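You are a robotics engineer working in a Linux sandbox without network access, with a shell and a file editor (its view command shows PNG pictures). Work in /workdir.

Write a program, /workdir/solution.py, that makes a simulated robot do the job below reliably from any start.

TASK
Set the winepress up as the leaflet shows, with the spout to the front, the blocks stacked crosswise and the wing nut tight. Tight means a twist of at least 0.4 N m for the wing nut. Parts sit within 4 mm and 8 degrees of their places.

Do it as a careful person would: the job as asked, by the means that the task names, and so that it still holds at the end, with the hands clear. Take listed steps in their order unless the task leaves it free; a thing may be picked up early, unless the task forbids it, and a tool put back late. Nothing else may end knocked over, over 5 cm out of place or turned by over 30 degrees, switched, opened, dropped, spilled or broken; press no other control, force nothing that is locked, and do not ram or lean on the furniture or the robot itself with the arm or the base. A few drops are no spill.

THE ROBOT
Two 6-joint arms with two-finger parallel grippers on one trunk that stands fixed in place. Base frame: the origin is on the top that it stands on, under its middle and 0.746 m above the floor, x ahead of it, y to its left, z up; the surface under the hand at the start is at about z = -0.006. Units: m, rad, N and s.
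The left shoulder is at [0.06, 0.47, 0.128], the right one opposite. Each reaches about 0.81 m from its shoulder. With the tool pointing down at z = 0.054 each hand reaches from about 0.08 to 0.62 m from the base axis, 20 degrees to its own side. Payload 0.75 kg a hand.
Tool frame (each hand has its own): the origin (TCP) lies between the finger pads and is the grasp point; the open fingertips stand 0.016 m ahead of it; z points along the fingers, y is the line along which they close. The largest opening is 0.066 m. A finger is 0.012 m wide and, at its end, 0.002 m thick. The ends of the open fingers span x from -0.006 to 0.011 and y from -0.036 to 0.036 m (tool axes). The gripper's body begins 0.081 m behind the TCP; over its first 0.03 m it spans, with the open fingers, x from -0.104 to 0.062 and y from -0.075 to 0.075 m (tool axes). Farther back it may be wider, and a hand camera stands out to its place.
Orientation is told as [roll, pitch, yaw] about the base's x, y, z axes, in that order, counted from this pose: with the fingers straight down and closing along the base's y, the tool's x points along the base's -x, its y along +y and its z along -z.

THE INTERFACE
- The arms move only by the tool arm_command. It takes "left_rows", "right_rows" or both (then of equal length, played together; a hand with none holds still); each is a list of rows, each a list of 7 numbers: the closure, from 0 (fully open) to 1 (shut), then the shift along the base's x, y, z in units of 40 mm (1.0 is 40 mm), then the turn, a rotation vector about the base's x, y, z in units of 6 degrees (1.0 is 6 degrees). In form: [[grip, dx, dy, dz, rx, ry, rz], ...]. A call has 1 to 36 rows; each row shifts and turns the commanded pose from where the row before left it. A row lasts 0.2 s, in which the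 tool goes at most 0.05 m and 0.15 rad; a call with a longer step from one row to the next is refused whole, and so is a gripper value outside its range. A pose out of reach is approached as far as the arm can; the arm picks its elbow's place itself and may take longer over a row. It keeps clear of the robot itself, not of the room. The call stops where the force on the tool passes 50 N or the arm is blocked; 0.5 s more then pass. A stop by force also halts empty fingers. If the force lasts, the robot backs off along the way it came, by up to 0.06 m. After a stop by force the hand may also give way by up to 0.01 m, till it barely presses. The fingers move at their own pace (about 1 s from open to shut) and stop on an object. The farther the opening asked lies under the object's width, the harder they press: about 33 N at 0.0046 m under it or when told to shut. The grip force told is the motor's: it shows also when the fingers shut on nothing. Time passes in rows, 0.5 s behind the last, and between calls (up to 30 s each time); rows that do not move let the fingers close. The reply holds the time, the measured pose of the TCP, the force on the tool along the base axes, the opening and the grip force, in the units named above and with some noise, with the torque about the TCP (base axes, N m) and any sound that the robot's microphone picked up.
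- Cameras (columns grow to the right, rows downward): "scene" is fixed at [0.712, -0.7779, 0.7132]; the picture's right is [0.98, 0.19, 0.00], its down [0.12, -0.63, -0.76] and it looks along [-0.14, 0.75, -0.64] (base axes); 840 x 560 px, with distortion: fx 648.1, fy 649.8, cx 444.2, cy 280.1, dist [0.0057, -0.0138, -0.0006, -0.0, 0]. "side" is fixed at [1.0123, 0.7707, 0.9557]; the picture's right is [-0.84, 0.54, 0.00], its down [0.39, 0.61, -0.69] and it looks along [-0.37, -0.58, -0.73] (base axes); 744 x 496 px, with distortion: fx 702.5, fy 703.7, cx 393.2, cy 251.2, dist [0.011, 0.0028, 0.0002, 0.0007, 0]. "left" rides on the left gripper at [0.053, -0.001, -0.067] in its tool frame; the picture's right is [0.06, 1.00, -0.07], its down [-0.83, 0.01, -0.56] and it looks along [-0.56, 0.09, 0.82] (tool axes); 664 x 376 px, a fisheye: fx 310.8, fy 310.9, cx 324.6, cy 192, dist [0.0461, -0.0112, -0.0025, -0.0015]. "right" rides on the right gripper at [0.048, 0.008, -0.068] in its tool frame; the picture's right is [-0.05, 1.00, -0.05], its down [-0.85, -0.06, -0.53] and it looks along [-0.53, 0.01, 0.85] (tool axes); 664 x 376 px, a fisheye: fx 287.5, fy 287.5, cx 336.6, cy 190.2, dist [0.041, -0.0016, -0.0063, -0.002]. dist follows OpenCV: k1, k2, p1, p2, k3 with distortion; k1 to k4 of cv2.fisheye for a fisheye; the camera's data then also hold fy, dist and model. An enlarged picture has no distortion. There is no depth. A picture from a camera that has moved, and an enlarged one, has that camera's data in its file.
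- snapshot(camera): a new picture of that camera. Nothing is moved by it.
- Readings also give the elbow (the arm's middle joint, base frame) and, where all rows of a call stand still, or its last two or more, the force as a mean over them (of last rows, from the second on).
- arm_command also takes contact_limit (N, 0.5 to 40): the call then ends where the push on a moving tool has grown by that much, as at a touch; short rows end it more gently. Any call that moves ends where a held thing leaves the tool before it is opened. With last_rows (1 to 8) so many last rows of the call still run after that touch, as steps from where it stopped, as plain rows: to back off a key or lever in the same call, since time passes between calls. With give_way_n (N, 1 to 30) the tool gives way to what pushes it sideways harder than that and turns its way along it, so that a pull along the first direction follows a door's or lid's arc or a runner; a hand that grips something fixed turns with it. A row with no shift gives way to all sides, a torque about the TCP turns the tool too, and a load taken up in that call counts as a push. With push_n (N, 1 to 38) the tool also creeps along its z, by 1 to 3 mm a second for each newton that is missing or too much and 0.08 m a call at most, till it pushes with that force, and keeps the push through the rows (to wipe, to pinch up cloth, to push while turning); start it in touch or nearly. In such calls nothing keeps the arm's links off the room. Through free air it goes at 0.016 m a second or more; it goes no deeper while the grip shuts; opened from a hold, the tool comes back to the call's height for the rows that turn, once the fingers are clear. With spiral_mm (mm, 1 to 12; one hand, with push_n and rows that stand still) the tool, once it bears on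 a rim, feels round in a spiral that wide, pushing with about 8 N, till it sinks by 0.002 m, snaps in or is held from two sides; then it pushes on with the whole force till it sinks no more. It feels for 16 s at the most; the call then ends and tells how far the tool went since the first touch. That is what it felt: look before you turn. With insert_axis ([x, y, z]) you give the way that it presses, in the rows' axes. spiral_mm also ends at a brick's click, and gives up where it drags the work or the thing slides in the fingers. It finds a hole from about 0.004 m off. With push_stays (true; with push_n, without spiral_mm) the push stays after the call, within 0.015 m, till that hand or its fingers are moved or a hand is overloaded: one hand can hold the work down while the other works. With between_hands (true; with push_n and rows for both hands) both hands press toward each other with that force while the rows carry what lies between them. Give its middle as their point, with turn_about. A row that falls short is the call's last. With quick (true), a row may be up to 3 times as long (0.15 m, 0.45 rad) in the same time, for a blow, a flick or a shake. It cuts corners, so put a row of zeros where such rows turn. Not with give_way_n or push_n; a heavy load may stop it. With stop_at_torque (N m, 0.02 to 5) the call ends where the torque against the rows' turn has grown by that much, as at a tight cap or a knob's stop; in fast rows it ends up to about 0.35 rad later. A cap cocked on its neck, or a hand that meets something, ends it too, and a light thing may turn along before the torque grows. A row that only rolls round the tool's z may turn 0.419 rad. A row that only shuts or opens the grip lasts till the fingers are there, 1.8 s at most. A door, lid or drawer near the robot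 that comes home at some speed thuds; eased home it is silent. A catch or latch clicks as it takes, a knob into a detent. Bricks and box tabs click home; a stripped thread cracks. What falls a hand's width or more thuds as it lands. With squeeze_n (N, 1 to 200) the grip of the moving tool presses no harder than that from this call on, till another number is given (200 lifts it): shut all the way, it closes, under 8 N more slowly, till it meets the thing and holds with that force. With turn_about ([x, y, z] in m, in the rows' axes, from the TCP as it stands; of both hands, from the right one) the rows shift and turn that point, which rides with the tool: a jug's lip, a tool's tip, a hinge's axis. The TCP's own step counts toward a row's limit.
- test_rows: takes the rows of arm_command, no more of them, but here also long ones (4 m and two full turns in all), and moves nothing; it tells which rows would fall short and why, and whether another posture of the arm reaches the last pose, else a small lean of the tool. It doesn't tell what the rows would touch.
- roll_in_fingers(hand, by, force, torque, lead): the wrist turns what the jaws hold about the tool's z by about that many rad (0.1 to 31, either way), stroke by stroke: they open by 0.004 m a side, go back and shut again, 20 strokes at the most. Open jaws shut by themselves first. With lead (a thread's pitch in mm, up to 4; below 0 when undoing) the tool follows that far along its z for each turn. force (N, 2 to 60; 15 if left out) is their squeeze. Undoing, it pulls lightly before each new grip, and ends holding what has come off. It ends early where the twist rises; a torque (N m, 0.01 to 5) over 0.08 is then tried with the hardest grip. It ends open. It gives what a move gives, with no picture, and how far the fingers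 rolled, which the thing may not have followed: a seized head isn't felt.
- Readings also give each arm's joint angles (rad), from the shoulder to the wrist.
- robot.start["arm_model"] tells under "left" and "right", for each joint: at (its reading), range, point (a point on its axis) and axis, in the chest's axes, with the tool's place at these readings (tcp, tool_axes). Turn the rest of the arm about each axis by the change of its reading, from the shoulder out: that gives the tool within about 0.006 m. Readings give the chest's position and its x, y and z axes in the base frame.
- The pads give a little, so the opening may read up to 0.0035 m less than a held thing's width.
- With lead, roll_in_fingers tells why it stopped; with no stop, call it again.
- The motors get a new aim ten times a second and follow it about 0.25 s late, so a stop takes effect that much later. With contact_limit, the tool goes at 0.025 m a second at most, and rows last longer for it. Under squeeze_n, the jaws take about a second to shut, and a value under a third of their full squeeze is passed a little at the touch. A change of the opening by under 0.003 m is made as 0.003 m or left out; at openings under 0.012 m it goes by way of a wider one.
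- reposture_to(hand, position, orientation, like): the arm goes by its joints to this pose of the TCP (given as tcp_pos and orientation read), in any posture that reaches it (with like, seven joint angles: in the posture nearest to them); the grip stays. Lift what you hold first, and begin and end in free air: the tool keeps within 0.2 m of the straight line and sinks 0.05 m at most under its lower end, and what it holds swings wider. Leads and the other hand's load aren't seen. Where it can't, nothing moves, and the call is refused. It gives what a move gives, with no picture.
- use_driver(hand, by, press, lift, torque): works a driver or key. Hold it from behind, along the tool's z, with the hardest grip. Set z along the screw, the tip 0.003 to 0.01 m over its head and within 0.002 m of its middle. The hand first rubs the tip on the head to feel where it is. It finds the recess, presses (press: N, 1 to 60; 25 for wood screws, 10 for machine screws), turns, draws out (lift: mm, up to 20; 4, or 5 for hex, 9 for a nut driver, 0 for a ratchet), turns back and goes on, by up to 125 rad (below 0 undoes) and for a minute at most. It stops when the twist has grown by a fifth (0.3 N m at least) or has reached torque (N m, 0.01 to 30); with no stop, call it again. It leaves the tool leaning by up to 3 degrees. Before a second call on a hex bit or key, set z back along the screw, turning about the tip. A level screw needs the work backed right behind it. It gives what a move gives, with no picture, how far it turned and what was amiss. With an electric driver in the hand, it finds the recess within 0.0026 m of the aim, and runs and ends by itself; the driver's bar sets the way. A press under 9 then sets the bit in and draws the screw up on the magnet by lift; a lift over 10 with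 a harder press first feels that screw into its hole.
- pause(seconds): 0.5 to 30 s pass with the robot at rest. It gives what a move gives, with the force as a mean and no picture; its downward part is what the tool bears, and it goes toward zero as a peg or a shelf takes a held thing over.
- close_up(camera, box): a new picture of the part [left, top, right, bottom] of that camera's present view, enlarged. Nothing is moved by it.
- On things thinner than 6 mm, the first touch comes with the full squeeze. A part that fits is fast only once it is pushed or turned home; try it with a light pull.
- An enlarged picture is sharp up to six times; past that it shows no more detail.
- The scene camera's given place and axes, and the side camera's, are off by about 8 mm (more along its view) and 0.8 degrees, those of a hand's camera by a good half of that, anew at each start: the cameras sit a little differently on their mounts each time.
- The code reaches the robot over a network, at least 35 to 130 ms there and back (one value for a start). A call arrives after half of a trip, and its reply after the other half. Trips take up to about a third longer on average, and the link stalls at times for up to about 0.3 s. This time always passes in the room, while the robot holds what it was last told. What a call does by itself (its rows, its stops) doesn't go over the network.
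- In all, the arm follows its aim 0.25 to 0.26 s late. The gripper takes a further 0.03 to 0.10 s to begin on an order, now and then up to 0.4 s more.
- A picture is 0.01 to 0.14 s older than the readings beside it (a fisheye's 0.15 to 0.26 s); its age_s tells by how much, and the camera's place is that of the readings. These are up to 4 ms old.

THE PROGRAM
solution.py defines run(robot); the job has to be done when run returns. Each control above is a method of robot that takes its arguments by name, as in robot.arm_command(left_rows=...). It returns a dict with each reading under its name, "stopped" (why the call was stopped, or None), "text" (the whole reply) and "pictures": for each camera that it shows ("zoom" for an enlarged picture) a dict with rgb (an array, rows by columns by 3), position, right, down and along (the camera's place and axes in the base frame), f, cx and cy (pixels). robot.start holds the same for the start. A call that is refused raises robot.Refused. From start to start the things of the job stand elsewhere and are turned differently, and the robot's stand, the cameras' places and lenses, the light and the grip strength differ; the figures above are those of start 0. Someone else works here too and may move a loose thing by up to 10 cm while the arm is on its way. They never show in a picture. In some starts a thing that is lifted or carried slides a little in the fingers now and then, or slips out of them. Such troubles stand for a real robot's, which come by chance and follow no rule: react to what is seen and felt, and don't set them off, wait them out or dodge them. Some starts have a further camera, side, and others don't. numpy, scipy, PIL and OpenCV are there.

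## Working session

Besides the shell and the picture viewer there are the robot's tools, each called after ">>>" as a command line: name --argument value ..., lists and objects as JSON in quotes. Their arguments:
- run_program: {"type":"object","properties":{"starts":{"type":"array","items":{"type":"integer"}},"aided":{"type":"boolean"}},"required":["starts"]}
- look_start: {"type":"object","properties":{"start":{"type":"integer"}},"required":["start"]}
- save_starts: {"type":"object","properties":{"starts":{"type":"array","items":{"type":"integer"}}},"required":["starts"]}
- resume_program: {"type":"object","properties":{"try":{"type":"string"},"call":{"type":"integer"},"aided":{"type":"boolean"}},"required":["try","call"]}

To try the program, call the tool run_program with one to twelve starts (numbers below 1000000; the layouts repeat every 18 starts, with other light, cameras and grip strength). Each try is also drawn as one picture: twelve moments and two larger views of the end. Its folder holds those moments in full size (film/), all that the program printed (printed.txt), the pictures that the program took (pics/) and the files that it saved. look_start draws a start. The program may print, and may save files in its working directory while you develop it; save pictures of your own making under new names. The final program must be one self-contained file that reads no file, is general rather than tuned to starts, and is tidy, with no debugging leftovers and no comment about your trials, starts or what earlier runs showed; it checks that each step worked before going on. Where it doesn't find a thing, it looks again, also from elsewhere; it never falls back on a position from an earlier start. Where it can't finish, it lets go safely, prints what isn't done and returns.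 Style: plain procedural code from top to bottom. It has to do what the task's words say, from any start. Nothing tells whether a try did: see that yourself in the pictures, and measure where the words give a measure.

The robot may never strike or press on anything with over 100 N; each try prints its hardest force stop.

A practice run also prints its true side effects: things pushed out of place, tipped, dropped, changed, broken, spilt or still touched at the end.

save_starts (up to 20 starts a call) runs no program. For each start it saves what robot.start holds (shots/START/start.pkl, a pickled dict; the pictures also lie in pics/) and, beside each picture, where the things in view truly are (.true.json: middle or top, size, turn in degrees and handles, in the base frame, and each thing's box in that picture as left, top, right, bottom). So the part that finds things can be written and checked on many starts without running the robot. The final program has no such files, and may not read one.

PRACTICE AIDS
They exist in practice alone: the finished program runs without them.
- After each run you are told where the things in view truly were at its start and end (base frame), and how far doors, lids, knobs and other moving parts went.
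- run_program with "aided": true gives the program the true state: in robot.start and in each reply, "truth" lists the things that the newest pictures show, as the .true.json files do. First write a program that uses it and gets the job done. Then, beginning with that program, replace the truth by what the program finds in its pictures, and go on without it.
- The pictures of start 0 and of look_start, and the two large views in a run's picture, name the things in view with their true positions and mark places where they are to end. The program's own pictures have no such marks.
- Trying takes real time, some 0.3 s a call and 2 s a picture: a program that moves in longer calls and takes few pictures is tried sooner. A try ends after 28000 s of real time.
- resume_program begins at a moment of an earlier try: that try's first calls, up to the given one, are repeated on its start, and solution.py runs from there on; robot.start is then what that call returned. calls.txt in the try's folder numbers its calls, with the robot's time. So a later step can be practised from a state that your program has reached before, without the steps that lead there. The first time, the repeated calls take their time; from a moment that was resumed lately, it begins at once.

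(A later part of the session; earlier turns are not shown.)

```bash
cd /workdir && cat dev/hooks.py dev/tools.py dev/resume.py dev/judge.py; cat tmp/t17.py
```

```text
import pickle,time,traceback,os
LOGF=open('log.txt','w'); COUNT=[0]; CALLS=[0]; TRUTH=[None]; T0=time.time()
np.set_printoptions(precision=1,suppress=True,linewidth=220)
def log(*a): print(f"c{CALLS[0]} t{state['reply']['time']:.0f}",*a,file=LOGF,flush=True)
def mm(d): return np.r_[d[:3]*1e3,d[3:]/DEG]
def dump(name,**more):
    s={k:v for k,v in state.items() if k not in('robot','lenses','reply','views')}; s['reply']={k:v for k,v in state['reply'].items() if k not in('pictures','truth')}
    pickle.dump(dict(state=s,truth=TRUTH[0],**more),open(name+'.pkl','wb'))
ROWS=open('rows.pkl','wb')
class Spy:
    def __init__(s,r): s.r=r; s.start=r.start; s.Refused=r.Refused; TRUTH[0]=r.start.get('truth')
    def __getattr__(s,n):
        def call(**kw):
            r=getattr(s.r,n)(**kw); CALLS[0]+=1
            if n in('snapshot','close_up'): TRUTH[0]=r.get('truth')
            for k in r:
                if 'sound' in k or 'heard' in k: log('SOUND',r[k])
            if n=='arm_command': pickle.dump((CALLS[0],kw,{k:v for k,v in r.items() if k not in('pictures','truth','text')},{h:held(h) for h in HANDS}),ROWS); ROWS.flush()
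            if r['stopped']: log('STOPPED',r['stopped'])
            return r
        return call
def wrap(name,after=None,before=None):
    f=globals()[name]
    def g(*a,**k):
        if before: before(*a,**k)
        r=f(*a,**k)
        if after: after(r,*a,**k)
        return r
    globals()[name]=g
def _pic(v,*a,**k):
    if v: n=f"p{CALLS[0]:04d}"; cv2.imwrite(n+'.png',v['rgb'][...,::-1]); dump(n,view={k:x for k,x in v.items() if k not in('rgb','reply','across','down','directions')})
wrap('picture',_pic)
def versus(name):
    if not TRUTH[0] or not any(t['name']=='winepress stand' for t in TRUTH[0]): return ''
    T=true_poses(TRUTH[0],S0[0])[0]; c=[k for k in T if kind(k)==kind(name)]
    if not c: return ''
    rel=inverse(place('stand'))@place(name); back=inverse(T['stand'][0]); mid=np.array([v[1] for v in TRUE.values() if v[0]==kind(name)][0])*S0[0]/1e3
    k=min(c,key=lambda k:norm(apply(back@T[k][0],mid)-apply(rel,mid))); t=back@T[k][0]
    return f"| {name} true {apply(t,mid)*1e3-t[:3,:3]@mid*1e3} y{heading(t)/DEG:.0f} t{T[k][1]} err {(apply(rel,mid)-apply(t,mid))*1e3} y{wrapped(heading(rel)-heading(t),np.pi)/DEG:.0f} t{np.arccos(min(rel[2,2],1))/DEG:.0f}"
FOCUS=['stand']; S0=[1]
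wrap('learn',lambda m,v,*a:log('  look',v['camera'],' '.join(f"{k.replace('finger','f').replace(' ','')[:6]}:{x*100:.0f}" for k,x in m.items()),versus(FOCUS[0]) if len(known(['stand',FOCUS[0]]))==2 else ''))
wrap('glide',lambda r,h,p,*a:log('  glide',h,mm(difference(tool(h),p))))
wrap('travel',lambda r,h,p:log('  travel',h,mm(difference(tool(h),p))))
wrap('open_to',lambda r,h,o:o==0 and log('  shut',h,reading(h,'finger_gap')))
def _pick(n,h,g): FOCUS[0]=n; log('PICK',n,h,'at',place(n)[:3,3]*1e3,'grip',apply(g,PAD)*1e3,'tilt %.0f'%(np.arccos(-g[2,2])/DEG),'wall %.0f'%(time.time()-T0))
wrap('pick',before=_pick)
wrap('jumped',lambda r,n,*a:r and log('JUMP',n,mm(difference(r[n],state['belief'][n]))))
wrap('best_turned',lambda r,n,p,v:n in state['belief'] and log('TURN',n,mm(difference(r,p))[5].round()))
wrap('best_plan',lambda r,n,*a:log('PLAN %.1f'%r[0],r[1],n,'goal' if r[4] is not None else r[3] is not None and r[3][:3,3]*1e3))
wrap('weigh',lambda r,h:log(' mass %.3f'%state['mass'][kind(held(h))]))
for _n in ('hold_out','put_on','put_down','let_go','line_up'): wrap(_n,before=lambda *a,_n=_n:log(' '+_n))
wrap('sinks',lambda r,h,g,z:log(' sinks',r,'%.1f'%(z*1e3)))
wrap('sits_well',lambda r,n,g:log('SITS',r,n,mm(difference(place(n),on_stand(g))),versus(n)))
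wrap('fill',before=lambda s:(log('STEP',s),dump('step_'+s,call=CALLS[0])))
_run=run
def run(robot):
    pickle.dump({k:v for k,v in robot.start.items()},open('start.pkl','wb'))
    if robot.start.get('truth') and any(t['name']=='winepress stand' for t in robot.start['truth']): S0[0]=true_poses(robot.start['truth'])[1]
    try: _run(Spy(robot))
    except Exception as e: log('FAILED',traceback.format_exc()); print('FAILED',repr(e))
    log('END wall %.0f'%(time.time()-T0)); dump('end',call=CALLS[0])
def tyaw(n): return [(t['centre'][2],t['yaw'],t['tilt']) for t in TRUTH[0] or [] if t['name']==n]
for _n in ('tighten',): wrap(_n,before=lambda *a,_n=_n:(log('STEP',_n),dump('step_'+_n,call=CALLS[0])))
DRV=open('drives.pkl','wb')
def _drv(r,h,path): pickle.dump(dict(c=CALLS[0],h=h,path=np.array(path),q=read_joints(h),aim=state['aim'][h],tau=motor_torques(h),held=held(h),w=weight(h),by=[f.name for f in traceback.extract_stack()]),DRV); DRV.flush()
wrap('drive',_drv)
def stack_truth():
    if not TRUTH[0] or not any(t['name']=='winepress stand' for t in TRUTH[0]): return ''
    T=true_poses(TRUTH[0],S0[0])[0]; S=inverse(T['stand'][0])
    return ' '.join(f"{k[:2]}({(S@p)[0,3]*1e3:.0f},{(S@p)[1,3]*1e3:.0f} y{heading(S@p)/DEG:.0f})" for k,(p,t) in sorted(T.items(),key=lambda a:(round((S@a[1][0])[2,3],2),(S@a[1][0])[:2,3].sum())) if k not in('stand','board') and norm((S@p)[:2,3])<.06)

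def print(*a,file=None,flush=False,_p=print):
    _p(*a,file=file,flush=flush)
    if file is None: log('PRINT',*a)
SEEN=[]
def _things(r,*a):
    if not SEEN or not known(['stand']): return log('SURVEY',known(),'wall %.0f'%(time.time()-T0))
    u=[]
    for t in SEEN[::-1]:
        if sum(t['name']==w['name'] for w in u)<{'press block':4,'half moon board':2}.get(t['name'],1) and not any(norm(np.subtract(t['centre'],w['centre']))<.004 for w in u): u.append(t)
    T,s=true_poses(u); S0[0]=s; o=[]; st=place('stand')[:3,3]-T['stand'][0][:3,3]
    for k in known():
        mid=skin(k).mean(0); ms=[m for m in T if kind(m)==kind(k)]
        if ms:
            m=min(ms,key=lambda m:norm(middle_of(k)-apply(T[m][0],mid))); d=(middle_of(k)-apply(T[m][0],mid)-st)*1e3
            y=wrapped(heading(place(k))-heading(T[m][0]),({'board':180,'leaflet':360}.get(k) or SEARCHES[kind(k)][0])*DEG)/DEG
            if norm(d)>6 or abs(y)>4: o.append(f'{k} {d.round()} y{y:.0f}')
    log('SURVEY missing',[k for k in THINGS if not known([k])],'s %.3f/%.3f'%(scale(),s),(st*1e3).round(),'front %.0f'%(wrapped(heading(place('stand'))-heading(T['stand'][0]))/DEG),*o,'wall %.0f'%(time.time()-T0))
wrap('picture',lambda v,*a:SEEN.extend(TRUTH[0] or []))
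for _n in ('survey','find_front','slide_between_arms'): wrap(_n,_things)
wrap('recover',before=lambda:(log('RECOVER'),dump('recover%d'%CALLS[0],call=CALLS[0])))
_loosen=loosen
def _st(): return [(t['centre'][:2],t['yaw'],t['tilt']) for t in TRUTH[0] or [] if t['name']=='winepress stand']
wrap('wind',lambda r,h,s:log('WIND',h,int(s),' '.join('%.0f'%(x*100) for x in r),'gap %.1f'%((difference(place('nut'),place('plate'))[2]-.023*scale())*1e3),'yaw %.0f'%(heading(place('nut'))/DEG),tyaw('wing nut'),_st(),stack_truth()))
wrap('slide_stand',lambda r,c,h,g,w:log('SLID %.1f'%c,h,mm(difference(w[-1],w[0])).round(),'miss',mm(difference(place('stand'),w[-1])).round(),_st(),stack_truth()))
TRUE={'winepress stand':('stand',[0,19.1,107.25]),'juice pan':('pan',[0,-13,14]),'pulp basket':('basket',[0,0,37.5]),'half moon board':('moon',[24.5,0,15]),'press block':('block',[0,0,10]),'pressure plate':('plate',[0,0,11.5]),'wing nut':('nut',[0,0,17]),'winepress work board':('board',[0,0,-5.75]),'winepress leaflet':('leaflet',[0,0,132.5])}
def true_poses(things,s=None):
    out={}; cnt={}
    if s is None: s=[t for t in things if t['name']=='winepress stand'][0]['size'][2]/.2145
    for t in things:
        if t['name'] in TRUE:
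            k,mid=TRUE[t['name']]; cnt[k]=cnt.get(k,0)+1; n=f'{k} {cnt[k]}' if k in('moon','block') else k
            out[n]=(frame(t['centre'])@about(Z,t['yaw']*DEG)@frame(-np.array(mid)/1e3*(1 if k in('board','leaflet') else s)),t['tilt'])
    return out,s
def overlay(view,names=None,k=1):
    im=cv2.resize(view['rgb'][...,::-1].copy(),None,fx=k,fy=k,interpolation=cv2.INTER_CUBIC)
    P,_,w,o=visible_edges(view,names or known()+fingers('left')+fingers('right'))
    for p,a in zip((project(view,P)+.5)*k-.5,w): cv2.circle(im,(int(p[0]*16),int(p[1]*16)),10,(0,255,0) if a==1 else (255,200,0),-1,cv2.LINE_AA,4)
    return im
def sheet(ims,cols,path='/workdir/tmp/a.png',w=520):
    ims=[cv2.resize(i,(w,int(i.shape[0]*w/i.shape[1])),interpolation=cv2.INTER_AREA) for i in ims]; rows=[]
    for i in range(0,len(ims),cols):
        h=max(a.shape[0] for a in ims[i:i+cols]); r=np.zeros((h,w*cols,3),np.uint8)
        for j,a in enumerate(ims[i:i+cols]): r[:a.shape[0],j*w:j*w+w]=a
        rows.append(r)
    cv2.imwrite(path,np.vstack(rows))
# resume.py RUN DUMP [extra.py ...]: builds solution.py that goes on from a dumped state
import sys,pickle,zlib,base64,os,numpy as np
run,name=sys.argv[1:3]
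D=pickle.load(open(f'/workdir/runs/{run}/{name}.pkl','rb')); st=pickle.load(open(f'/workdir/runs/{run}/start.pkl','rb'))
lenses={c:{k:(np.zeros(v.shape,np.uint8) if k=='rgb' else v) for k,v in p.items()} for c,p in st['pictures'].items()}
call=D.get('call') or int(name[1:]); st=dict(st,pictures=lenses)
blob=base64.b85encode(zlib.compress(pickle.dumps((D['state'],st,call,D['truth']))))
open('/workdir/tmp/resume_tail.py','w').write(f'''
import zlib,base64
_S,_ST,_C,_T=pickle.loads(zlib.decompress(base64.b85decode({blob!r})))
_begin=begin
def begin(robot):
    now=robot.start; robot.start=_ST; _begin(robot); state.update(_S); state['reply']=now; CALLS[0]=_C; TRUTH[0]=_T; S0[0]=scale(); pickle.dump(_ST,open('start.pkl','wb'))
def find_front(): pass
''')
os.system('python3 /workdir/build.py dev/tools.py dev/hooks.py tmp/resume_tail.py '+' '.join(sys.argv[3:])); print('resume at call',call)
# judge.py RUNPREFIX: true errors of the parts at the end (aided runs)
import sys,glob,pickle,re
exec(open('/workdir/dev/sol.py').read()); exec(open('/workdir/dev/tools.py').read())
def judge(things,s=None):
    T,s=true_poses(things,s); S=inverse(T['stand'][0]); o=[]; state['belief']={'size':[s]}; ok=True
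    for step in SEAT:
        what='block' if step in('lower','upper') else step; mid=np.array([v[1] for v in TRUE.values() if v[0]==what][0])*s/1e3
        for slot in places(step):
            c=[(norm((apply(S@p,mid)-apply(g,mid))*[1,1,what!='nut'])*1e3,abs(wrapped(heading(S@p)-heading(g)))/DEG*(what not in('nut','plate')),t) for k,(p,t) in T.items() if kind(k)==what for g in slot]
            d,a,t=min(c,key=lambda c:c[0]+c[1]) if c else (-1,0,0); bad=d>4 or a>8 or t>8; ok&=not bad
            o.append(f"{step[:2]} {d:.1f}"+(f'/{a:.0f}' if a>1.5 else '')+(f't{t}' if t else '')+'!'*int(bad))
    return ('OK  ' if ok else 'BAD ')+' '.join(o)+(' gap %.1f'%((T['nut'][0][2,3]-T['plate'][0][2,3]-.023*s)*1e3) if 'nut' in T and 'plate' in T else '')
if __name__=='__main__':
  for d in sorted(glob.glob(f'/workdir/runs/{sys.argv[1]}*')):
    best=[]
    for f in sorted(glob.glob(d+'/p*.pkl'))[-3:]:
        t=pickle.load(open(f,'rb'))['truth'] or []
        best+=[x for x in t if not any(x['name']==y['name'] and norm(np.subtract(x['centre'],y['centre']))<.004 for y in best)]
    print(d[14:],judge(best),open(d+'/log.txt').read().split()[-1]+'s')
exec(open('/workdir/dev/off.py').read())
for run in ('024_start30','025_start30','024_start33','024_start27'):
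    restore(run,'end'); R={c:(kw,r) for c,kw,r,h in rows(run)}; o=[]; ref=None
    for l in open(f'runs/{run}/log.txt').read().split('STEP tighten')[1].split('\n'):
        if ' shut ' in l: o.append('\n')
        if ' twist ' in l:
            c=int(l.split()[0][1:]); kw,r=R[c]; h=list(kw)[0][:-5]; state['reply']=R[max(k for k in R if k<c)][1]; q0=read_joints(h); state['reply']=r; q=read_joints(h)
            T={t['name']:t for t in pickle.load(open(f'runs/{run}/p{c+1:04d}.pkl','rb'))['truth']}
            if 'wing nut' not in T: continue
            a=T['wing nut']['yaw']-T['winepress stand']['yaw']; ref=a if ref is None else ref; d=(ref-a+90)%360-90
            b,f=torque_bounds(h,q); tau=motor_torques(h)-(b+f)/2-(f-b)/2*np.clip((q-q0)/.003,-1,1); J=jacobian(h,q)
            P=np.diag(np.array([4,4,4,.4,.4,10])**2); w=P@J@np.linalg.solve(J.T@P@J+np.diag(np.array([.3,2,1.5,.07,.3,.05])**2),tau)
            o.append('%d:%.0f(%.0f)'%(d,-w[5]*100,float(l.split()[3])*100)+(' t%d'%(np.arccos(-tool(h)[2,2])/DEG) if o[-1]=='\n' else ''))
    print(run,*o)
```

```bash
cd /workdir && export OMP_NUM_THREADS=1 OPENBLAS_NUM_THREADS=1 && cat dev/off.py dev/sol.py dev/ed.py; cat dev/fake.py; python3 - <<'E'
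import pickle
s=pickle.load(open('runs/030_start54/start.pkl','rb'))
print(s['arm_model']['right'])
E
for s in 54 56 57 58 59; do W=260 ./lg 030_start$s 0 2000 'STEP|SLID|END' | cut -c1-150 | tr '\n' ';'; echo; done
```

```text
import os,sys,json,pickle,glob,time,types
os.system('python3 /workdir/build.py')
exec(compile(open('/workdir/dev/sol.py').read(),'/workdir/dev/sol.py','exec')); exec(compile(open('/workdir/dev/tools.py').read(),'/workdir/dev/tools.py','exec'))
np.set_printoptions(precision=2,suppress=True,linewidth=220)
def start_of(n):
    st=pickle.load(open(f'/workdir/shots/{n}/start.pkl','rb')); T=[]
    for f in glob.glob(f'/workdir/shots/{n}/pics/*.true.json'):
        for t in json.load(open(f))['things']:
            if not any(t['centre']==u['centre'] for u in T): T.append(t)
    begin(types.SimpleNamespace(start=st)); return (st,*true_poses(T))
def fmt(m): return ' '.join(f"{k.replace(' ','')}:{v:.2f}" for k,v in m.items())
def restore(run,name):
    d=glob.glob(f'/workdir/runs/{run}')[0]; name=f'p{name:04d}' if isinstance(name,int) else name
    st=pickle.load(open(d+'/start.pkl','rb')); begin(types.SimpleNamespace(start=st)); D=pickle.load(open(f'{d}/{name}.pkl','rb')); state.update(D['state']); state['truth']=D['truth']
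    if 'view' in D: return prepared(dict(D['view'],rgb=cv2.imread(f'{d}/{name}.png')[...,::-1].copy()),D['view']['camera'])
def drives(run):
    f=open(f'/workdir/runs/{run}/drives.pkl','rb'); L=[]
    while True:
        try: L.append(pickle.load(f))
        except EOFError: return L
def rows(run):
    f=open(f'/workdir/runs/{run}/rows.pkl','rb'); L=[]
    while True:
        try: L.append(pickle.load(f))
        except EOFError: return L
"""Sets the winepress up: pan, basket, half moons, crossed blocks, plate and a tight wing nut.

One Kalman filter holds the places of the things and cameras and the errors of the arms. It is fed by
fitting edge models of the things to the pictures. Poses are 4 x 4 matrices; units are m and rad.
"""
import cv2
import numpy as np
from scipy.spatial import cKDTree
from scipy.spatial.transform import Rotation

X, Y, Z = np.eye(3)
DEG = np.pi / 180
HANDS = ("left", "right")


# ---------------------------------------------------------------- poses

def turn(vector):
    return Rotation.from_rotvec(vector).as_matrix()


def frame(place=(0, 0, 0), axes=np.eye(3)):
    place, axes = np.asarray(place, float), np.asarray(axes)
    pose = np.zeros(np.broadcast_shapes(place.shape[:-1], axes.shape[:-2]) + (4, 4))
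    pose[..., :3, :3], pose[..., :3, 3], pose[..., 3, 3] = axes, place, 1
    return pose


def about(axis, angle):
    """The turn about a unit axis as a pose, for one angle or for many."""
    (x, y, z), angle = axis, np.asarray(angle)[..., None, None]
    cross = np.array([[0, -z, y, 0], [z, 0, -x, 0], [-y, x, 0, 0], [0, 0, 0, 0]])
    return np.eye(4) + np.sin(angle) * cross + (1 - np.cos(angle)) * (cross @ cross)


def inverse(pose):
    return np.linalg.inv(pose)


def apply(pose, points):
    return points @ np.swapaxes(pose[..., :3, :3], -1, -2) + (pose[:3, 3] if pose.ndim == 2 else pose[..., None, :3, 3])


def nudged(pose, step):
    """The pose shifted, and turned about its own origin, by six numbers in its parent's axes."""
    return frame(pose[..., :3, 3] + step[..., :3], turn(step[..., 3:]) @ pose[..., :3, :3])


def difference(pose, origin):
    return np.r_[pose[:3, 3] - origin[:3, 3], Rotation.from_matrix(pose[:3, :3] @ origin[:3, :3].T).as_rotvec()]


def raised(pose, height):
    return frame(Z * height) @ pose


def norm(vector):
    return np.linalg.norm(vector, axis=-1)


def unit(vector):
    return vector / np.maximum(norm(vector), 1e-12)[..., None]


def heading(pose):
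    return np.arctan2(pose[1, 0], pose[0, 0])


def wrapped(angle, period=2 * np.pi):
    return (angle + period / 2) % period - period / 2


# ---------------------------------------------------------------- shapes, given in mm

def edge(start, end, face_a, face_b, spacing=2.0):
    """Samples of a straight edge: point, direction and the normals of the two faces that meet in it."""
    count = max(1, round(norm(end - start) / spacing))
    points = start + (np.arange(count)[:, None] + 0.5) / count * (end - start)
    return np.stack(np.broadcast_arrays(points, unit(end - start), face_a, face_b), 1)


def loft(low, high):
    """Edge samples and triangles of the solid between two polygons in space."""
    low, high = np.array(low, float), np.array(high, float)
    if np.cross(low, np.roll(low, -1, 0)).sum(0) @ (high - low).sum(0) < 0:
        low, high = high, low
    low_next, high_next = np.roll(low, -1, 0), np.roll(high, -1, 0)
    sides = unit(np.cross(high_next - low, high - low_next))
    bottom, top = unit(np.cross(low_next, low).sum(0)), unit(np.cross(high, high_next).sum(0))
    edges, faces = [], []
    for i, (a, b, c, d) in enumerate(zip(low, low_next, high_next, high)):
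        edges += [edge(a, b, sides[i], bottom), edge(d, c, sides[i], top), edge(a, d, sides[i - 1], sides[i])]
        faces += [[a, b, c], [a, c, d], [high.mean(0), d, c], [low.mean(0), b, a]]
    return np.concatenate(edges), np.array(faces)


def prism(outline, low, high):
    return loft([(*p, low) for p in outline], [(*p, high) for p in outline])


def box(x0, x1, y0, y1, z0, z1):
    return prism([(x0, y0), (x1, y0), (x1, y1), (x0, y1)], z0, z1)


def fin(outline, width, degrees):
    """An upright slab with a (radius, height) outline that points the given way."""
    return loft(*[apply(about(Z, degrees * DEG), np.array([(r, y, z) for r, z in outline])) for y in (-width / 2, width / 2)])


def swept(point, angles):
    return np.c_[point[0] * np.cos(angles), point[0] * np.sin(angles), np.full(len(angles), point[1])]


def lathe(outline, gap=0.0):
    """A (radius, height) outline swept about z, but for a gap around -y."""
    outline = np.array(outline, float)
    following = np.roll(outline, -1, 0)
    along = unit(following - outline)
    outward = along[:, ::-1] * [1, -1]
    facets = np.linspace(gap, 2 * np.pi - gap, 49) - np.pi / 2
    middles = (facets[1:] + facets[:-1]) / 2
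    edges, faces = [], []
    for i, (a, b) in enumerate(zip(outline, following)):
        ring_a, ring_b = swept(a, facets[::2]), swept(b, facets[::2])
        if a[0] > 0:
            angles = np.linspace(facets[0], facets[-1], max(16, round(np.pi * a[0])), endpoint=False)
            edges.append(np.stack([swept(a, angles), swept((1, 0), angles + np.pi / 2),
                                   swept(outward[i - 1], angles), swept(outward[i], angles)], 1))
            faces.append(np.stack([ring_a[:-1], ring_a[1:], ring_b[1:]], 1))
        if b[0] > 0:
            faces.append(np.stack([ring_a[:-1], ring_b[1:], ring_b[:-1]], 1))
        if a[0] > 0 and abs(outward[i, 0]) > 0.3:
            for point in np.linspace(a, b, 2 * max(1, round(norm(b - a) / 2)) + 1)[1::2]:
                edges.append(np.stack([swept(point, middles), swept(along[i], middles),
                                       swept(outward[i], facets[:-1]), swept(outward[i], facets[1:])], 1))
    return np.concatenate(edges), np.concatenate(faces)


def shape(*pieces, size=(0, 0, 0), grain=0.002):
    """Edges to fit, faces that hide and skin points to keep clear of. size tells which factors scale its axes."""
    edges = np.concatenate([piece[0] for piece in pieces])
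    faces = np.concatenate([piece[1] for piece in pieces]) / 1000
    areas = norm(np.cross(faces[:, 1] - faces[:, 0], faces[:, 2] - faces[:, 0])) / 2
    random = np.random.default_rng(0)
    chosen = random.choice(faces, int(areas.sum() / grain ** 2), p=areas / areas.sum())
    skin = np.einsum("ni,nij->nj", random.dirichlet((1, 1, 1), len(chosen)), chosen)
    return {"points": edges[:, 0] / 1000, "along": edges[:, 1], "face_a": edges[:, 2], "face_b": edges[:, 3],
            "sharp": (edges[:, 2] * edges[:, 3]).sum(1) < 0.8, "faces": faces, "skin": skin, "size": list(size)}


def half_moon():
    rim, notch = np.arccos(1.2 / 47.9), np.arccos(1.2 / 7.9)
    outline = np.r_[swept((47.9, 0), np.linspace(-rim, rim, 25)), swept((7.9, 0), np.linspace(notch, -notch, 7))]
    return shape(prism(outline[:, :2], 0.5, 9.9), box(18.3, 31.9, -32.5, 32.5, 9.9, 29.7))


def finger(side):
    """A shut finger in the tool's axes. Only the edges of its tapered end are fitted."""
    sections = []
    for x0, x1, outer, z in ((-1.5, 8.3, 1.67, 16.15), (-17.7, 17, 21.4, -28), (-21, 21, 25, -36),
                             (-24, 31, 26.5, -41), (-26, 34, 26.5, -50), (-20, 26, 26.5, -58), (-18, 24, 26.5, -72)):
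        inner = 0.102 * (16.15 - z)
        sections.append([(x0, side * inner, z), (x1, side * inner, z), (x1, side * outer, z), (x0, side * outer, z)])
    pieces = [loft(low, high) for low, high in zip(sections, sections[1:])]
    return shape(*[(edges[edges[:, 0, 2] > -26], faces) for edges, faces in pieces], size=(3, 3, 3))


LEGS = np.array([90, 210, 330])
LEG = [(50, 15.6), (83.5, 1.3), (96.4, 1.3), (96.4, 3.3), (89.2, 15.8), (56, 31.3)]
WING = [(14, 4.7), (42.3, 12.8), (44.4, 16.8), (44.4, 30.1), (40.5, 33.5), (29.9, 33.5), (14, 20.6)]
SHAPES = {
    "stand": shape(lathe([(0, 25), (59.3, 25), (59.3, 33.3), (5.8, 33.3), (5.8, 210), (3.5, 214.2), (0, 214.2)]),
                   *[fin(LEG, 17, degrees) for degrees in LEGS]),
    "pan": shape(lathe([(72.4, 4), (72.4, 1.8), (75.1, 1.8), (77.8, 23.9), (75.2, 23.9)], gap=0.122),
                 lathe([(6.8, 1.8), (73.4, 1.8), (73.4, 4), (11.9, 4), (11.9, 24), (9.7, 28.2), (6.8, 28.2)]),
                 box(-11.6, -9.1, -103.5, -76, 1.8, 16), box(9.1, 11.6, -103.5, -76, 1.8, 16), box(-9.1, 9.1, -103.5, -74, 1.8, 4)),
    "basket": shape(lathe([(13.2, 0), (51.6, 0), (53.2, 74.9), (49.7, 74.9), (49.7, 57), (13.2, 57)]),
                    box(52, 74.7, -6.1, 6.1, 54.8, 73.2), box(-74.7, -52, -6.1, 6.1, 54.8, 73.2)),
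    "moon": half_moon(),
    "block": shape(box(-43.6, 43.6, -9.7, 9.7, 0.4, 19.5)),
    "plate": shape(lathe([(6.7, 0), (39.8, 0), (39.8, 4.5), (37.9, 6.9), (14, 6.9), (14, 22.8), (6.7, 22.8)])),
    "nut": shape(lathe([(5.9, 0.5), (14.7, 0.5), (14.7, 22.2), (5.9, 22.2)]), fin(WING, 9.3, 0), fin(WING, 9.3, 180)),
    "board": shape(box(-405, 405, -154, 154, -11.5, 0), size=(1, 2, 3), grain=0.01),
    "leaflet": shape(fin([(-96.5, 3.5), (-95.3, 2.8), (54.3, 263.3), (53.1, 264)], 420.5, 90), size=(3, 3, 3), grain=0.005),
    "finger-": finger(-1),
    "finger+": finger(1),
}
MOONS = ("moon 1", "moon 2")
BLOCKS = ("block 1", "block 2", "block 3", "block 4")
LOOSE_FITS = MOONS + BLOCKS
PARTS = ("pan", "basket", *LOOSE_FITS, "plate", "nut")
THINGS = ("board", "leaflet", "stand", *PARTS)
MASS = {"pan": 0.14, "basket": 0.6, "moon": 0.04, "block": 0.02, "plate": 0.2, "nut": 0.1, "stand": 0.0}
SPINDLE_TOP = 0.2145
BOARD_SIZE = np.array([0.81, 0.308])


def kind(name):
    return name.split()[0]


# ---------------------------------------------------------------- the arms

SHOULDER = {"left": np.array([0.06, 0.47, 0.128]), "right": np.array([0.06, -0.47, 0.128])}
UPPER_ARM, FOREARM, HAND_LENGTH = np.array([0.05955, 0, 0.3]), 0.3, 0.19974
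FINGERS_DOWN = about(Y, np.pi)
JOINT_SIGNS = {"left": np.array([-1, 1, 1, -1, 1, -1]), "right": np.ones(6)}


def links(hand, joints):
    """Poses of the upper arm, the forearm and the tool."""
    q = np.moveaxis(joints, -1, 0)
    upper = frame(SHOULDER[hand]) @ about(Z, q[0]) @ about(Y, q[1])
    fore = upper @ frame(UPPER_ARM) @ about(Y, q[2] - np.pi / 2)
    wrist = fore @ frame(X * FOREARM) @ about(X, q[3]) @ about(Y, q[4]) @ about(X, q[5])
    return upper, fore, wrist @ frame(X * HAND_LENGTH) @ about(Y, np.pi / 2)


def posture(hand, pose):
    """Joint angles for a tool pose, elbow up; not a number where the pose is out of reach."""
    wrist = pose[..., :3, 3] - HAND_LENGTH * pose[..., :3, 2] - SHOULDER[hand]
    reach, upper = norm(wrist), norm(UPPER_ARM)
    reach = np.where((reach > 0.1) & (reach < upper + FOREARM), reach, np.nan)
    rise = np.arcsin(wrist[..., 2] / reach)
    waist = np.arctan2(wrist[..., 1], wrist[..., 0])
    lean = np.arccos((upper ** 2 + reach ** 2 - FOREARM ** 2) / (2 * upper * reach))
    slope = np.arccos((FOREARM ** 2 + reach ** 2 - upper ** 2) / (2 * FOREARM * reach)) - rise
    shoulder = np.arctan2(UPPER_ARM[2], UPPER_ARM[0]) - rise - lean
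    rest = about(Y, -slope) @ about(Z, -waist) @ pose @ about(Y, -np.pi / 2)
    return np.stack([waist, shoulder, np.pi / 2 + slope - shoulder, np.arctan2(rest[..., 1, 0], -rest[..., 2, 0]),
                     np.arccos(np.clip(rest[..., 0, 0], -1, 1)), np.arctan2(rest[..., 0, 1], rest[..., 0, 2])], -1)


def jacobian(hand, joints):
    tool = links(hand, joints)[2]
    return np.stack([difference(moved, tool) for moved in links(hand, joints + 1e-6 * np.eye(6))[2]], 1) / 1e-6


def pointing(azimuth, tilt):
    """The tool's turn with the fingers tilted from straight down toward an azimuth and closing level."""
    return about(Z, azimuth) @ about(Y, -np.asarray(tilt)) @ FINGERS_DOWN


def bearing(hand, place):
    return np.arctan2(place[1] - SHOULDER[hand][1], place[0] - SHOULDER[hand][0])


# ---------------------------------------------------------------- what is believed

ENTRIES = (*THINGS, "scene", "side", "size", *[f"{what} {hand}" for hand in HANDS for what in ("camera", "joints", "base", "sway")])
SWAY = np.array([0.002] * 3 + [0.009] * 3)
SLID = np.array([1, 1, 0, 0, 0, 15])
state = {}


class Trouble(Exception):
    """A step that did not work out."""


def entry(name):
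    return slice(6 * ENTRIES.index(name), 6 * ENTRIES.index(name) + 6)


def reading(hand, what):
    return np.array(state["reply"][f"{hand}_{what}"])


def read_pose(hand):
    return frame(reading(hand, "tcp_pos"), Rotation.from_euler("xyz", reading(hand, "orientation")).as_matrix()) @ FINGERS_DOWN


def read_joints(hand):
    """The joint readings, refined by the pose reading, which has more digits. They are kept with the reply."""
    if hand not in state["reply"]:
        coarse, fine = np.delete(reading(hand, "joint angles"), 2) * JOINT_SIGNS[hand], posture(hand, read_pose(hand))
        state["reply"][hand] = fine if np.abs(fine - coarse).max() < 0.02 else coarse
    return state["reply"][hand]


def camera_pose(picture):
    axes = np.array([picture["right"], picture["down"], picture["along"]]).T
    return frame(picture["position"], Rotation.from_matrix(axes).as_matrix())


def begin(robot):
    count = 6 * len(ENTRIES)
    state.update(robot=robot, reply=robot.start, lenses=robot.start["pictures"], doubt=np.zeros((count, count)),
                 belief={}, holder={}, aim={}, seats={}, matches={}, placed=[], tried=[], closure=dict.fromkeys(HANDS, 0.0), mass=dict(MASS))
    assume("size", np.array([0.97, 1, 1, 1, 1, 1]), [0.03, 0.03, 0.03, 0, 0, 0])
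    for camera, picture in state["lenses"].items():
        if camera in HANDS:
            mount = inverse(read_pose(camera)) @ camera_pose(picture)
            assume(f"camera {camera}", mount, [0.003, 0.003, 0.006] + [0.006] * 3, mount[:3, :3])
            assume(f"joints {camera}", np.zeros(6), [0.015, 0.015, 0.02, 0.04, 0.04, 0.04])
            assume(f"base {camera}", np.zeros(6), [0.006] * 3 + [0.003] * 3)
< truncated lines 321-1853 >
...eturn eased(hand, pose) if height else pose


def watch_nut(hand, *further):
    """Makes sure that the nut has turned with the fingers, and sees whether the press has too."""
    loosen(["nut"], [0.0002, 0.0002, 0.0002, 0.004, 0.004, 0.1])
    loosen(stack(), [0.001, 0.001, 0, 0.002, 0.002, 0.03])
    if follow(["stand"], views_of("stand", hand, *further, radius=0.2)).get("nut", 0) < GOOD_MATCH:
        raise Trouble("the nut has not turned with the fingers")


def wind(hand, seated):
    """Turns the nut through one stroke of the wrist, with the open fingers against both wings. Gives the torques felt.

    The stroke ends where the nut seats. Once it has, it ends at twice the torque asked or where the whole press turns.
    """
    first = (bearing(hand, place("nut")[:3, 3]) - heading(place("nut")) + 10 * DEG) % np.pi - 160 * DEG
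    step, limit = (5 * DEG, 2 * TIGHT) if seated else (14 * DEG, SEATED)
    drive(hand, route(hand, [read_joints(hand), joints_for(hand, over_nut(hand, first, OVER_WINGS))], 0.03))
    settle(hand, over_nut(hand, first), 0.0015)
    before, torques = place("stand"), []
    for roll in np.arange(first + 30 * DEG, 160 * DEG, step):
        glide(hand, over_nut(hand, roll), 0.05)
        torques.append((motor_torques(hand) - torque_bounds(hand, read_joints(hand))[1])[5])
        state["belief"]["nut"] = nudged(place("nut"), -np.clip(roll - first - 39 * DEG, 0, step) * np.array([0, 0, PITCH, 0, 0, 1]))
        if seated:
            watch_nut(hand, "scene")
        if torques[-1] > limit or abs(difference(place("stand"), before)[5]) > 7 * DEG:
            break
    glide(hand, over_nut(hand, roll - 20 * DEG))
    glide(hand, over_nut(hand, roll - 20 * DEG, OVER_WINGS))
    watch_nut(hand, other(hand), "scene")
    return torques


def tighten():
    """Winds the nut down to the plate and on. Tells whether it took more than the torque asked before the press turned along."""
    hand, torques = slide_under_wrist(), [0.0]
    stand_by(other(hand), [over_nut(hand, 0)])
    open_to(hand, FULL_OPENING)
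    travel(hand, over_nut(hand, 0, OVER_WINGS + 0.01))
    find_again("stand", hand)
    check_turn("nut", views_of("nut", hand, other(hand), "scene"))
    before = place("stand")
    for _ in range(24):
        torques = wind(hand, torques[-1] > SEATED)
        if np.count_nonzero(np.array(torques) > 1.25 * TIGHT) > 1:
            return difference(place("nut"), place("plate"))[2] < 0.023 * scale() + 0.003
        if abs(difference(place("stand"), before)[5]) > 18 * DEG:
            break
    return False


# ---------------------------------------------------------------- the job

# For each round of looking: how far ahead and how far to its own side each hand goes.
OVERVIEWS = (((0.39, 0.17), (0.39, 0.42)), ((0.42, 0.29), (0.41, 0.54)), ((0.35, 0.1), (0.33, 0.35)))
JOB = {"pan": "the pan", "basket": "the basket", "moon": "the half moons", "lower": "the lower blocks",
       "upper": "the upper blocks", "plate": "the plate", "nut": "the wing nut"}


def overviews(spots):
    """Pictures of the board from above, taken by the free hands."""
    views = []
    for hand in HANDS:
        for ahead, aside in spots:
            pose = frame((ahead, np.sign(SHOULDER[hand][1]) * aside, 0.28)) @ pointing(0, 4 * DEG)
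            if not held(hand) and arms_apart(hand, joints_for(hand, pose)[None], read_joints(other(hand))) > 0.05:
                travel(hand, pose)
                open_to(hand, FULL_OPENING)
                views.append(picture(hand))
    return views


def find_things(near, far):
    """Finds what is missing. The things that show best from far serve to tell where the near pictures were taken."""
    present, first = state["reply"], not known(["stand"])
    for what in ("stand", "basket", "pan", "block") if first else ():
        discover(what, far, 0.55)
    for view in near:
        note(view["reply"])
        learn(view)
    for name in known(PARTS) if first else ():
        del state["belief"][name]
    for what in SEARCHES:
        discover(what, near + far, SURE_MATCH)
    note(present)


def survey():
    """Looks over the table, from other places each round, until all things are found."""
    for spots in OVERVIEWS:
        if len(known()) == len(THINGS):
            return
        near = overviews(spots)
        far = list(filter(None, [picture("scene", np.array([0.5, aside, 0.02]), 0.22) for aside in (-0.3, 0, 0.3)]))
        find_things(near, far)
        if known(["stand"]) and len(known(THINGS[:2])) < 2:
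            views = [picture("scene")] + near
            for hand in HANDS:
                stand_by(hand, [tool(other(hand))])
                views.append(picture(hand))
            present = state["reply"]
            find_board(views[1:] + far)
            find_leaflet(views)
            note(present)
    for name in THINGS[2::-1]:
        if not known([name]):
            raise Trouble(f"the {name} is not to be found")


def find_front():
    """Turns the stand's axes so that the FRONT label lies along -y. Where two gaps have no label, it is in the third."""
    seen = [np.full(3, np.nan)]
    for swing in (0, 15, 30):
        for hand in HANDS:
            stand_by(hand, [tool(other(hand))], swing * DEG)
        views = filter(None, [picture(camera, middle_of("stand"), 0.12) for camera in (*HANDS, "scene")])
        views = [view for view in views if learn(view).get("stand", 0) >= GOOD_MATCH]
        check_places(HANDS[0])
        check_turn("stand", views)
        seen += [paleness(view) for view in views]
        pale = np.ma.median(np.ma.masked_invalid(seen), 0).filled(1.35)
        if pale.max() - np.median(pale) > 0.12:
            state["belief"]["stand"] = place("stand") @ about(Z, pale.argmax() * 120 * DEG)
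            return
    raise Trouble("the stand's front does not show")


def let_fall(name):
    """Supposes that a part which has left the fingers lies on whatever was below it."""
    hand_over(name, None)
    tree = obstacles(name, "stand")
    while clearance(apply(place(name), skin(name)), tree, 0.003).min() > 0.0015:
        state["belief"][name] = raised(place(name), -0.0015)
    loosen([name], JUMP, middle_of(name))


def recover():
    """After a mishap: frees the hands, and finds what is no longer where it was."""
    for hand in HANDS:
        name = held(hand)
        if name and holds(hand, name):
            continue
        if name:
            let_fall(name)
        if state["closure"][hand] == 1:
            open_to(hand, reading(hand, "finger_gap") + 0.012)
        if least_room(hand, read_joints(hand)[None], FULL_OPENING, obstacles())[0] < 0.006:
            back_off(hand)
        if name and not sees(name, hand, other(hand), "scene"):
            del state["belief"][name]
    survey()


def attempt(step, *arguments):
    """Does a step. After a mishap it puts things in order and tries again, a few times."""
    for count in range(7):
        try:
            if count:
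                recover()
            return step(*arguments)
        except (Trouble, state["robot"].Refused) as trouble:
            reason = str(trouble)
            print(f"Mishap: {reason}.")
    raise Trouble(reason)


def withdraw():
    for name in known([held(hand) for hand in HANDS]):
        move_aside(name, place("stand")[:3, 3])
    for hand in HANDS if known(["stand"]) else ():
        stand_by(hand, [tool(other(hand))])


def left_undone(tight):
    """Looks at the press once more. Gives what is not as the leaflet shows."""
    if state["seats"]:
        for name in state["seats"]:
            loosen([name], 0.001 * SLID)
        follow([name for name in stack() if name in LOOSE_FITS], views_of("stand", *HANDS, "scene", radius=0.2))
    state["seats"] = {name: seat for name, seat in state["seats"].items() if name == "nut" or sits(name, seat[1], 0.004, 8 * DEG)}
    return [f"{what} in place" for step, what in JOB.items() if vacant(step)] + ([] if tight else ["the wing nut tight"])


def run(robot):
    begin(robot)
    for hand in HANDS:
        fit(prepared(state["lenses"][hand], hand), fingers(hand))
    tight = False
    try:
        attempt(survey)
        attempt(slide_between_arms)
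        attempt(find_front)
        for step, what in JOB.items():
            attempt(fill, step)
            if vacant(step):
                raise Trouble(f"{what} will not sit right")
        tight = attempt(tighten)
    except Trouble as trouble:
        print(f"Giving up: {trouble}.")
    try:
        attempt(withdraw)
    except Trouble as trouble:
        print(f"The hands are not clear: {trouble}.")
    undone = left_undone(tight)
    print(f"Not done: {', '.join(undone)}." if undone else "The winepress is set up and its wing nut is tight.")
import re,glob
def _find(pred):
    hits=[p for p in sorted(glob.glob('/workdir/src/*.py')) if pred(open(p).read())]
    assert len(hits)==1,hits
    return hits[0],open(hits[0]).read()
def sub(a,b):
    try: p,s=_find(lambda s:a in s)
    except AssertionError as e: raise SystemExit(f'NOT UNIQUE {e}: {a}')
    assert s.count(a)==1,a
    open(p,'w').write(s.replace(a,b))
def redef(name,new):
    pat=re.compile(r'^def %s\(.*?\n\n\n|^def %s\(.*\Z'%(name,name),re.S|re.M)
    p,s=_find(lambda s:pat.search(s)); open(p,'w').write(pat.sub(lambda m:new.strip('\n')+'\n\n\n' if new else '',s,1))
# fake.py N...: runs the whole program with perfect arms and sight (planning and control flow only)
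exec(open('dev/off.py').read())
class Refused(Exception): pass
def setq(h,q):
    p=links(h,q)[2]; r={k:v for k,v in state['reply'].items() if k not in HANDS}
    state['reply']=dict(r,**{f'{h}_tcp_pos':p[:3,3],f'{h}_orientation':Rotation.from_matrix((p@FINGERS_DOWN)[:3,:3]).as_euler('xyz'),f'{h}_joint angles':np.insert(q*JOINT_SIGNS[h],2,0)})
def drive(h,path): assert np.isfinite(np.array(path)).all(),'nan path'; setq(h,np.array(path[-1])); N[0]+=1
def send(h,steps):
    state['reply']=dict(state['reply'],**{f'{h}_finger_gap':max((1-state['closure'][h])*.066,WIDTHS[kind(G[0])][0]*scale()-.001 if G[0] else 0)})
_grasp=grasp; G=[None]; N=[0]; OUT=[]
def grasp(n,h,g):
    G[0]=n; OUT.append(f"{'>' if carrier(n) else n[:2]}{h[0].upper()}{np.degrees(np.arccos(min(1,-g[2,2]))):.0f}")
    q=joints_for(h,np.array([place(n)@g,backed_off(place(n)@g)])); 
    for k in known(THINGS[1:]):
        if k!=n:
            c,r=body(h,q,opening_for(n)); d=(cKDTree(apply(place(k),skin(k))).query(c)[0]-r).min()
            if d<.006 and n not in stack(): OUT.append(f'<{k[:2]}{"*"*(k in stack())}{d*1e3:.0f}>')
    try: _grasp(n,h,g)
    finally: G[0]=None
_put_down=put_down
def put_down(*a): OUT.append('~'); _put_down(*a)
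_best=best_plan
def best_plan(*a):
    r=_best(*a)
    if r[0]>4: OUT.append('(%.1f)'%r[0])
    return r
def picture(c,*a): return dict(camera=c,reply=state['reply'])
def learn(v,*a):
    m=dict.fromkeys(known(THINGS[2:]),.7); state['matches'].update(m); return m
def fit(*a): pass
def jumped(*a): return {}
def best_turned(n,p,v):
    if n!='nut' or n in stack(): return p
    OUT.append('point'); h=min(HANDS,key=lambda h:norm(p[:3,3]-SHOULDER[h])); return p@about(Z,bearing(h,p[:3,3])-heading(p))
def prepared(*a): pass
def weigh(h): pass
def paleness(v): return [2,1,1]
def find_things(*a):
    state['belief']['size'][0]=s
    for k in THINGS[2:]:
        if not known([k]): assume(k,T[k][0],[.001]*6)
def find_board(v): assume('board',T['board'][0],[.001]*6)
def find_leaflet(v): assume('leaflet',T['leaflet'][0],[.001]*6)
TW=[0]
def motor_torques(h): return np.r_[0,0,0,0,0,.08+max(0,-(difference(place('nut'),place('plate'))[2]-.023*scale())/PITCH/DEG*.012)]
def fake(n):
    global T,s
    st,T,s=start_of(n); t=time.time(); OUT.clear(); N[0]=TW[0]=0
    run(types.SimpleNamespace(start=st,Refused=Refused)); _print(n,*OUT,N[0],'moves %.0fs'%(time.time()-t),flush=True)
_print=print
def print(a): OUT.append('OK' if 'is set up' in a else '['+a+']')
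exec(open(os.environ['PATCH']).read() if 'PATCH' in os.environ else '')
if __name__=='__main__':
    for n in sys.argv[1:]: fake(int(n))
{'at': [0.91211, 0.33894, 0.0, 1.06517, 0.00035, 1.75039, 0.91211], 'range': [[-3.05433, 3.05433], [-1.81514, 1.22173], [0.0, 0.0], [0.03491, 3.10669], [-3.05433, 3.05433], [-1.8326, 2.19911], [-3.05433, 3.05433]], 'point': [[0.06, -0.47, -0.048], [0.06, -0.47, 0.0], [0.06, -0.47, 0.0], [0.1554, -0.3467, 0.2632], [0.2762, -0.1908, 0.2964], [0.3365, -0.1128, 0.313], [0.3357, -0.1138, 0.2082]], 'axis': [[0.0, 0.0, 1.0], [-0.7908, 0.6121, 0.0], [0.0, 0.0, 0.0], [-0.7908, 0.6121, 0.0], [0.6036, 0.7798, 0.166], [-0.7908, 0.6121, 0.0004], [-0.0082, -0.0099, -0.9999]], 'slides': [False, False, False, False, False, False, False], 'tcp': [0.335, -0.1148, 0.1132], 'tool_axes': [[-1.0, 0.0007, 0.0074], [0.0007, 1.0, -0.0099], [-0.0074, -0.0099, -0.9999]]}
c38 SLID 0.3 right [-90.0 40.0 0.0 0.0 0.0 0.] miss [10.0 -10.0 0.0 0.0 -0.0 -5.] [([0.46, 0.021], 1.0, 0)] ;c46 STEP pan;c83 STEP basket;c132 STEP m;c199 STEP lower;c278 STEP upper;c343 STEP plate;c381 STEP nut;c421 STEP tighten;c456 SLID 0.7 left [0.0 300.0 0.0 0.0 0.0 0.] miss [-6.0 -13.0 -0.0 0.0 0.0 -3.] [([0.454, 0.308], -2.0, 0)] pa(0,-1 y-0) ba(-0,-2 y-0) mo(0,-2 y-179);c800 END wall 3586;
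c33 SLID 0.3 left [-20.0 -40.0 0.0 0.0 0.0 0.] miss [19.0 24.0 0.0 0.0 -0.0 -1.] [([0.451, 0.065], 109.0, 0)] ;c39 STEP pan;c95 STEP basket;c136 STEP m;c264 STEP m;c264 STEP m;c264 STEP m;c264 STEP m;c264 STEP m;c359 STEP lower;c422 STEP upper;c499 STEP plate;c517 STEP plate;c554 STEP nut;c573 STEP nut;c617 STEP tighten;c632 STEP tighten;c642 STEP tighten;c665 SLID 0.3 left [-20.0 130.0 0.0 0.0 0.0 0.] miss [-6.0 -21.0 0.0 -0.0 -0.0 1.] [([0.413, 0.228], 120.0, 0)] pa(-2,2 y-0) ba(-3,1 y-180) mo(-2,0 y1;c988 END wall 4404;
c38 SLID 0.3 left [-40.0 50.0 0.0 0.0 0.0 0.] miss [5.0 -3.0 -2.0 -0.0 -0.0 6.] [([0.417, 0.024], 3.0, 0)] ;c46 STEP pan;c92 STEP basket;c141 STEP m;c210 STEP lower;c229 STEP lower;c361 STEP lower;c516 STEP lower;c527 STEP lower;c537 STEP lower;c553 STEP lower;c588 STEP upper;c652 STEP plate;c687 STEP nut;c718 STEP tighten;c746 SLID 0.2 left [-10.0 210.0 0.0 0.0 0.0 0.] miss [-9.0 -16.0 -0.0 0.0 0.0 -3.] [([0.399, 0.218], 1.0, 0)] pa(0,-1 y-0) ba(1,-3 y-6) mo(-1,-2 y-1) ;c1033 END wall 4432;
c36 SLID 0.3 left [-70.0 50.0 0.0 0.0 0.0 0.] miss [5.0 -2.0 -1.0 0.0 -0.0 -8.] [([0.447, 0.042], 80.0, 0)] ;c46 STEP pan;c91 STEP basket;c135 STEP m;c205 STEP m;c221 STEP m;c284 STEP lower;c370 STEP upper;c438 STEP plate;c477 STEP nut;c514 STEP tighten;c536 STEP tighten;c576 SLID 0.3 right [0.0 -400.0 0.0 0.0 0.0 0.] miss [-3.0 28.0 0.0 -0.0 0.0 -6.] [([0.426, -0.228], 44.0, 0)] pa(1,2 y-0) ba(1,2 y-179) mo(1,2 y-179);c907 END wall 4156;
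c21 STEP pan;c65 STEP basket;c112 STEP m;c240 STEP lower;c327 STEP upper;c426 STEP plate;c466 STEP nut;c503 STEP tighten;c535 SLID 0.5 left [-30.0 230.0 0.0 0.0 0.0 0.] miss [1.0 -14.0 -0.0 0.0 0.0 -6.] [([0.407, 0.223], 85.0, 0)] pa(1,-1 y0) ba(1,1 y-1) mo(-1,-0 y4) mo(;c906 END wall 4207;
```

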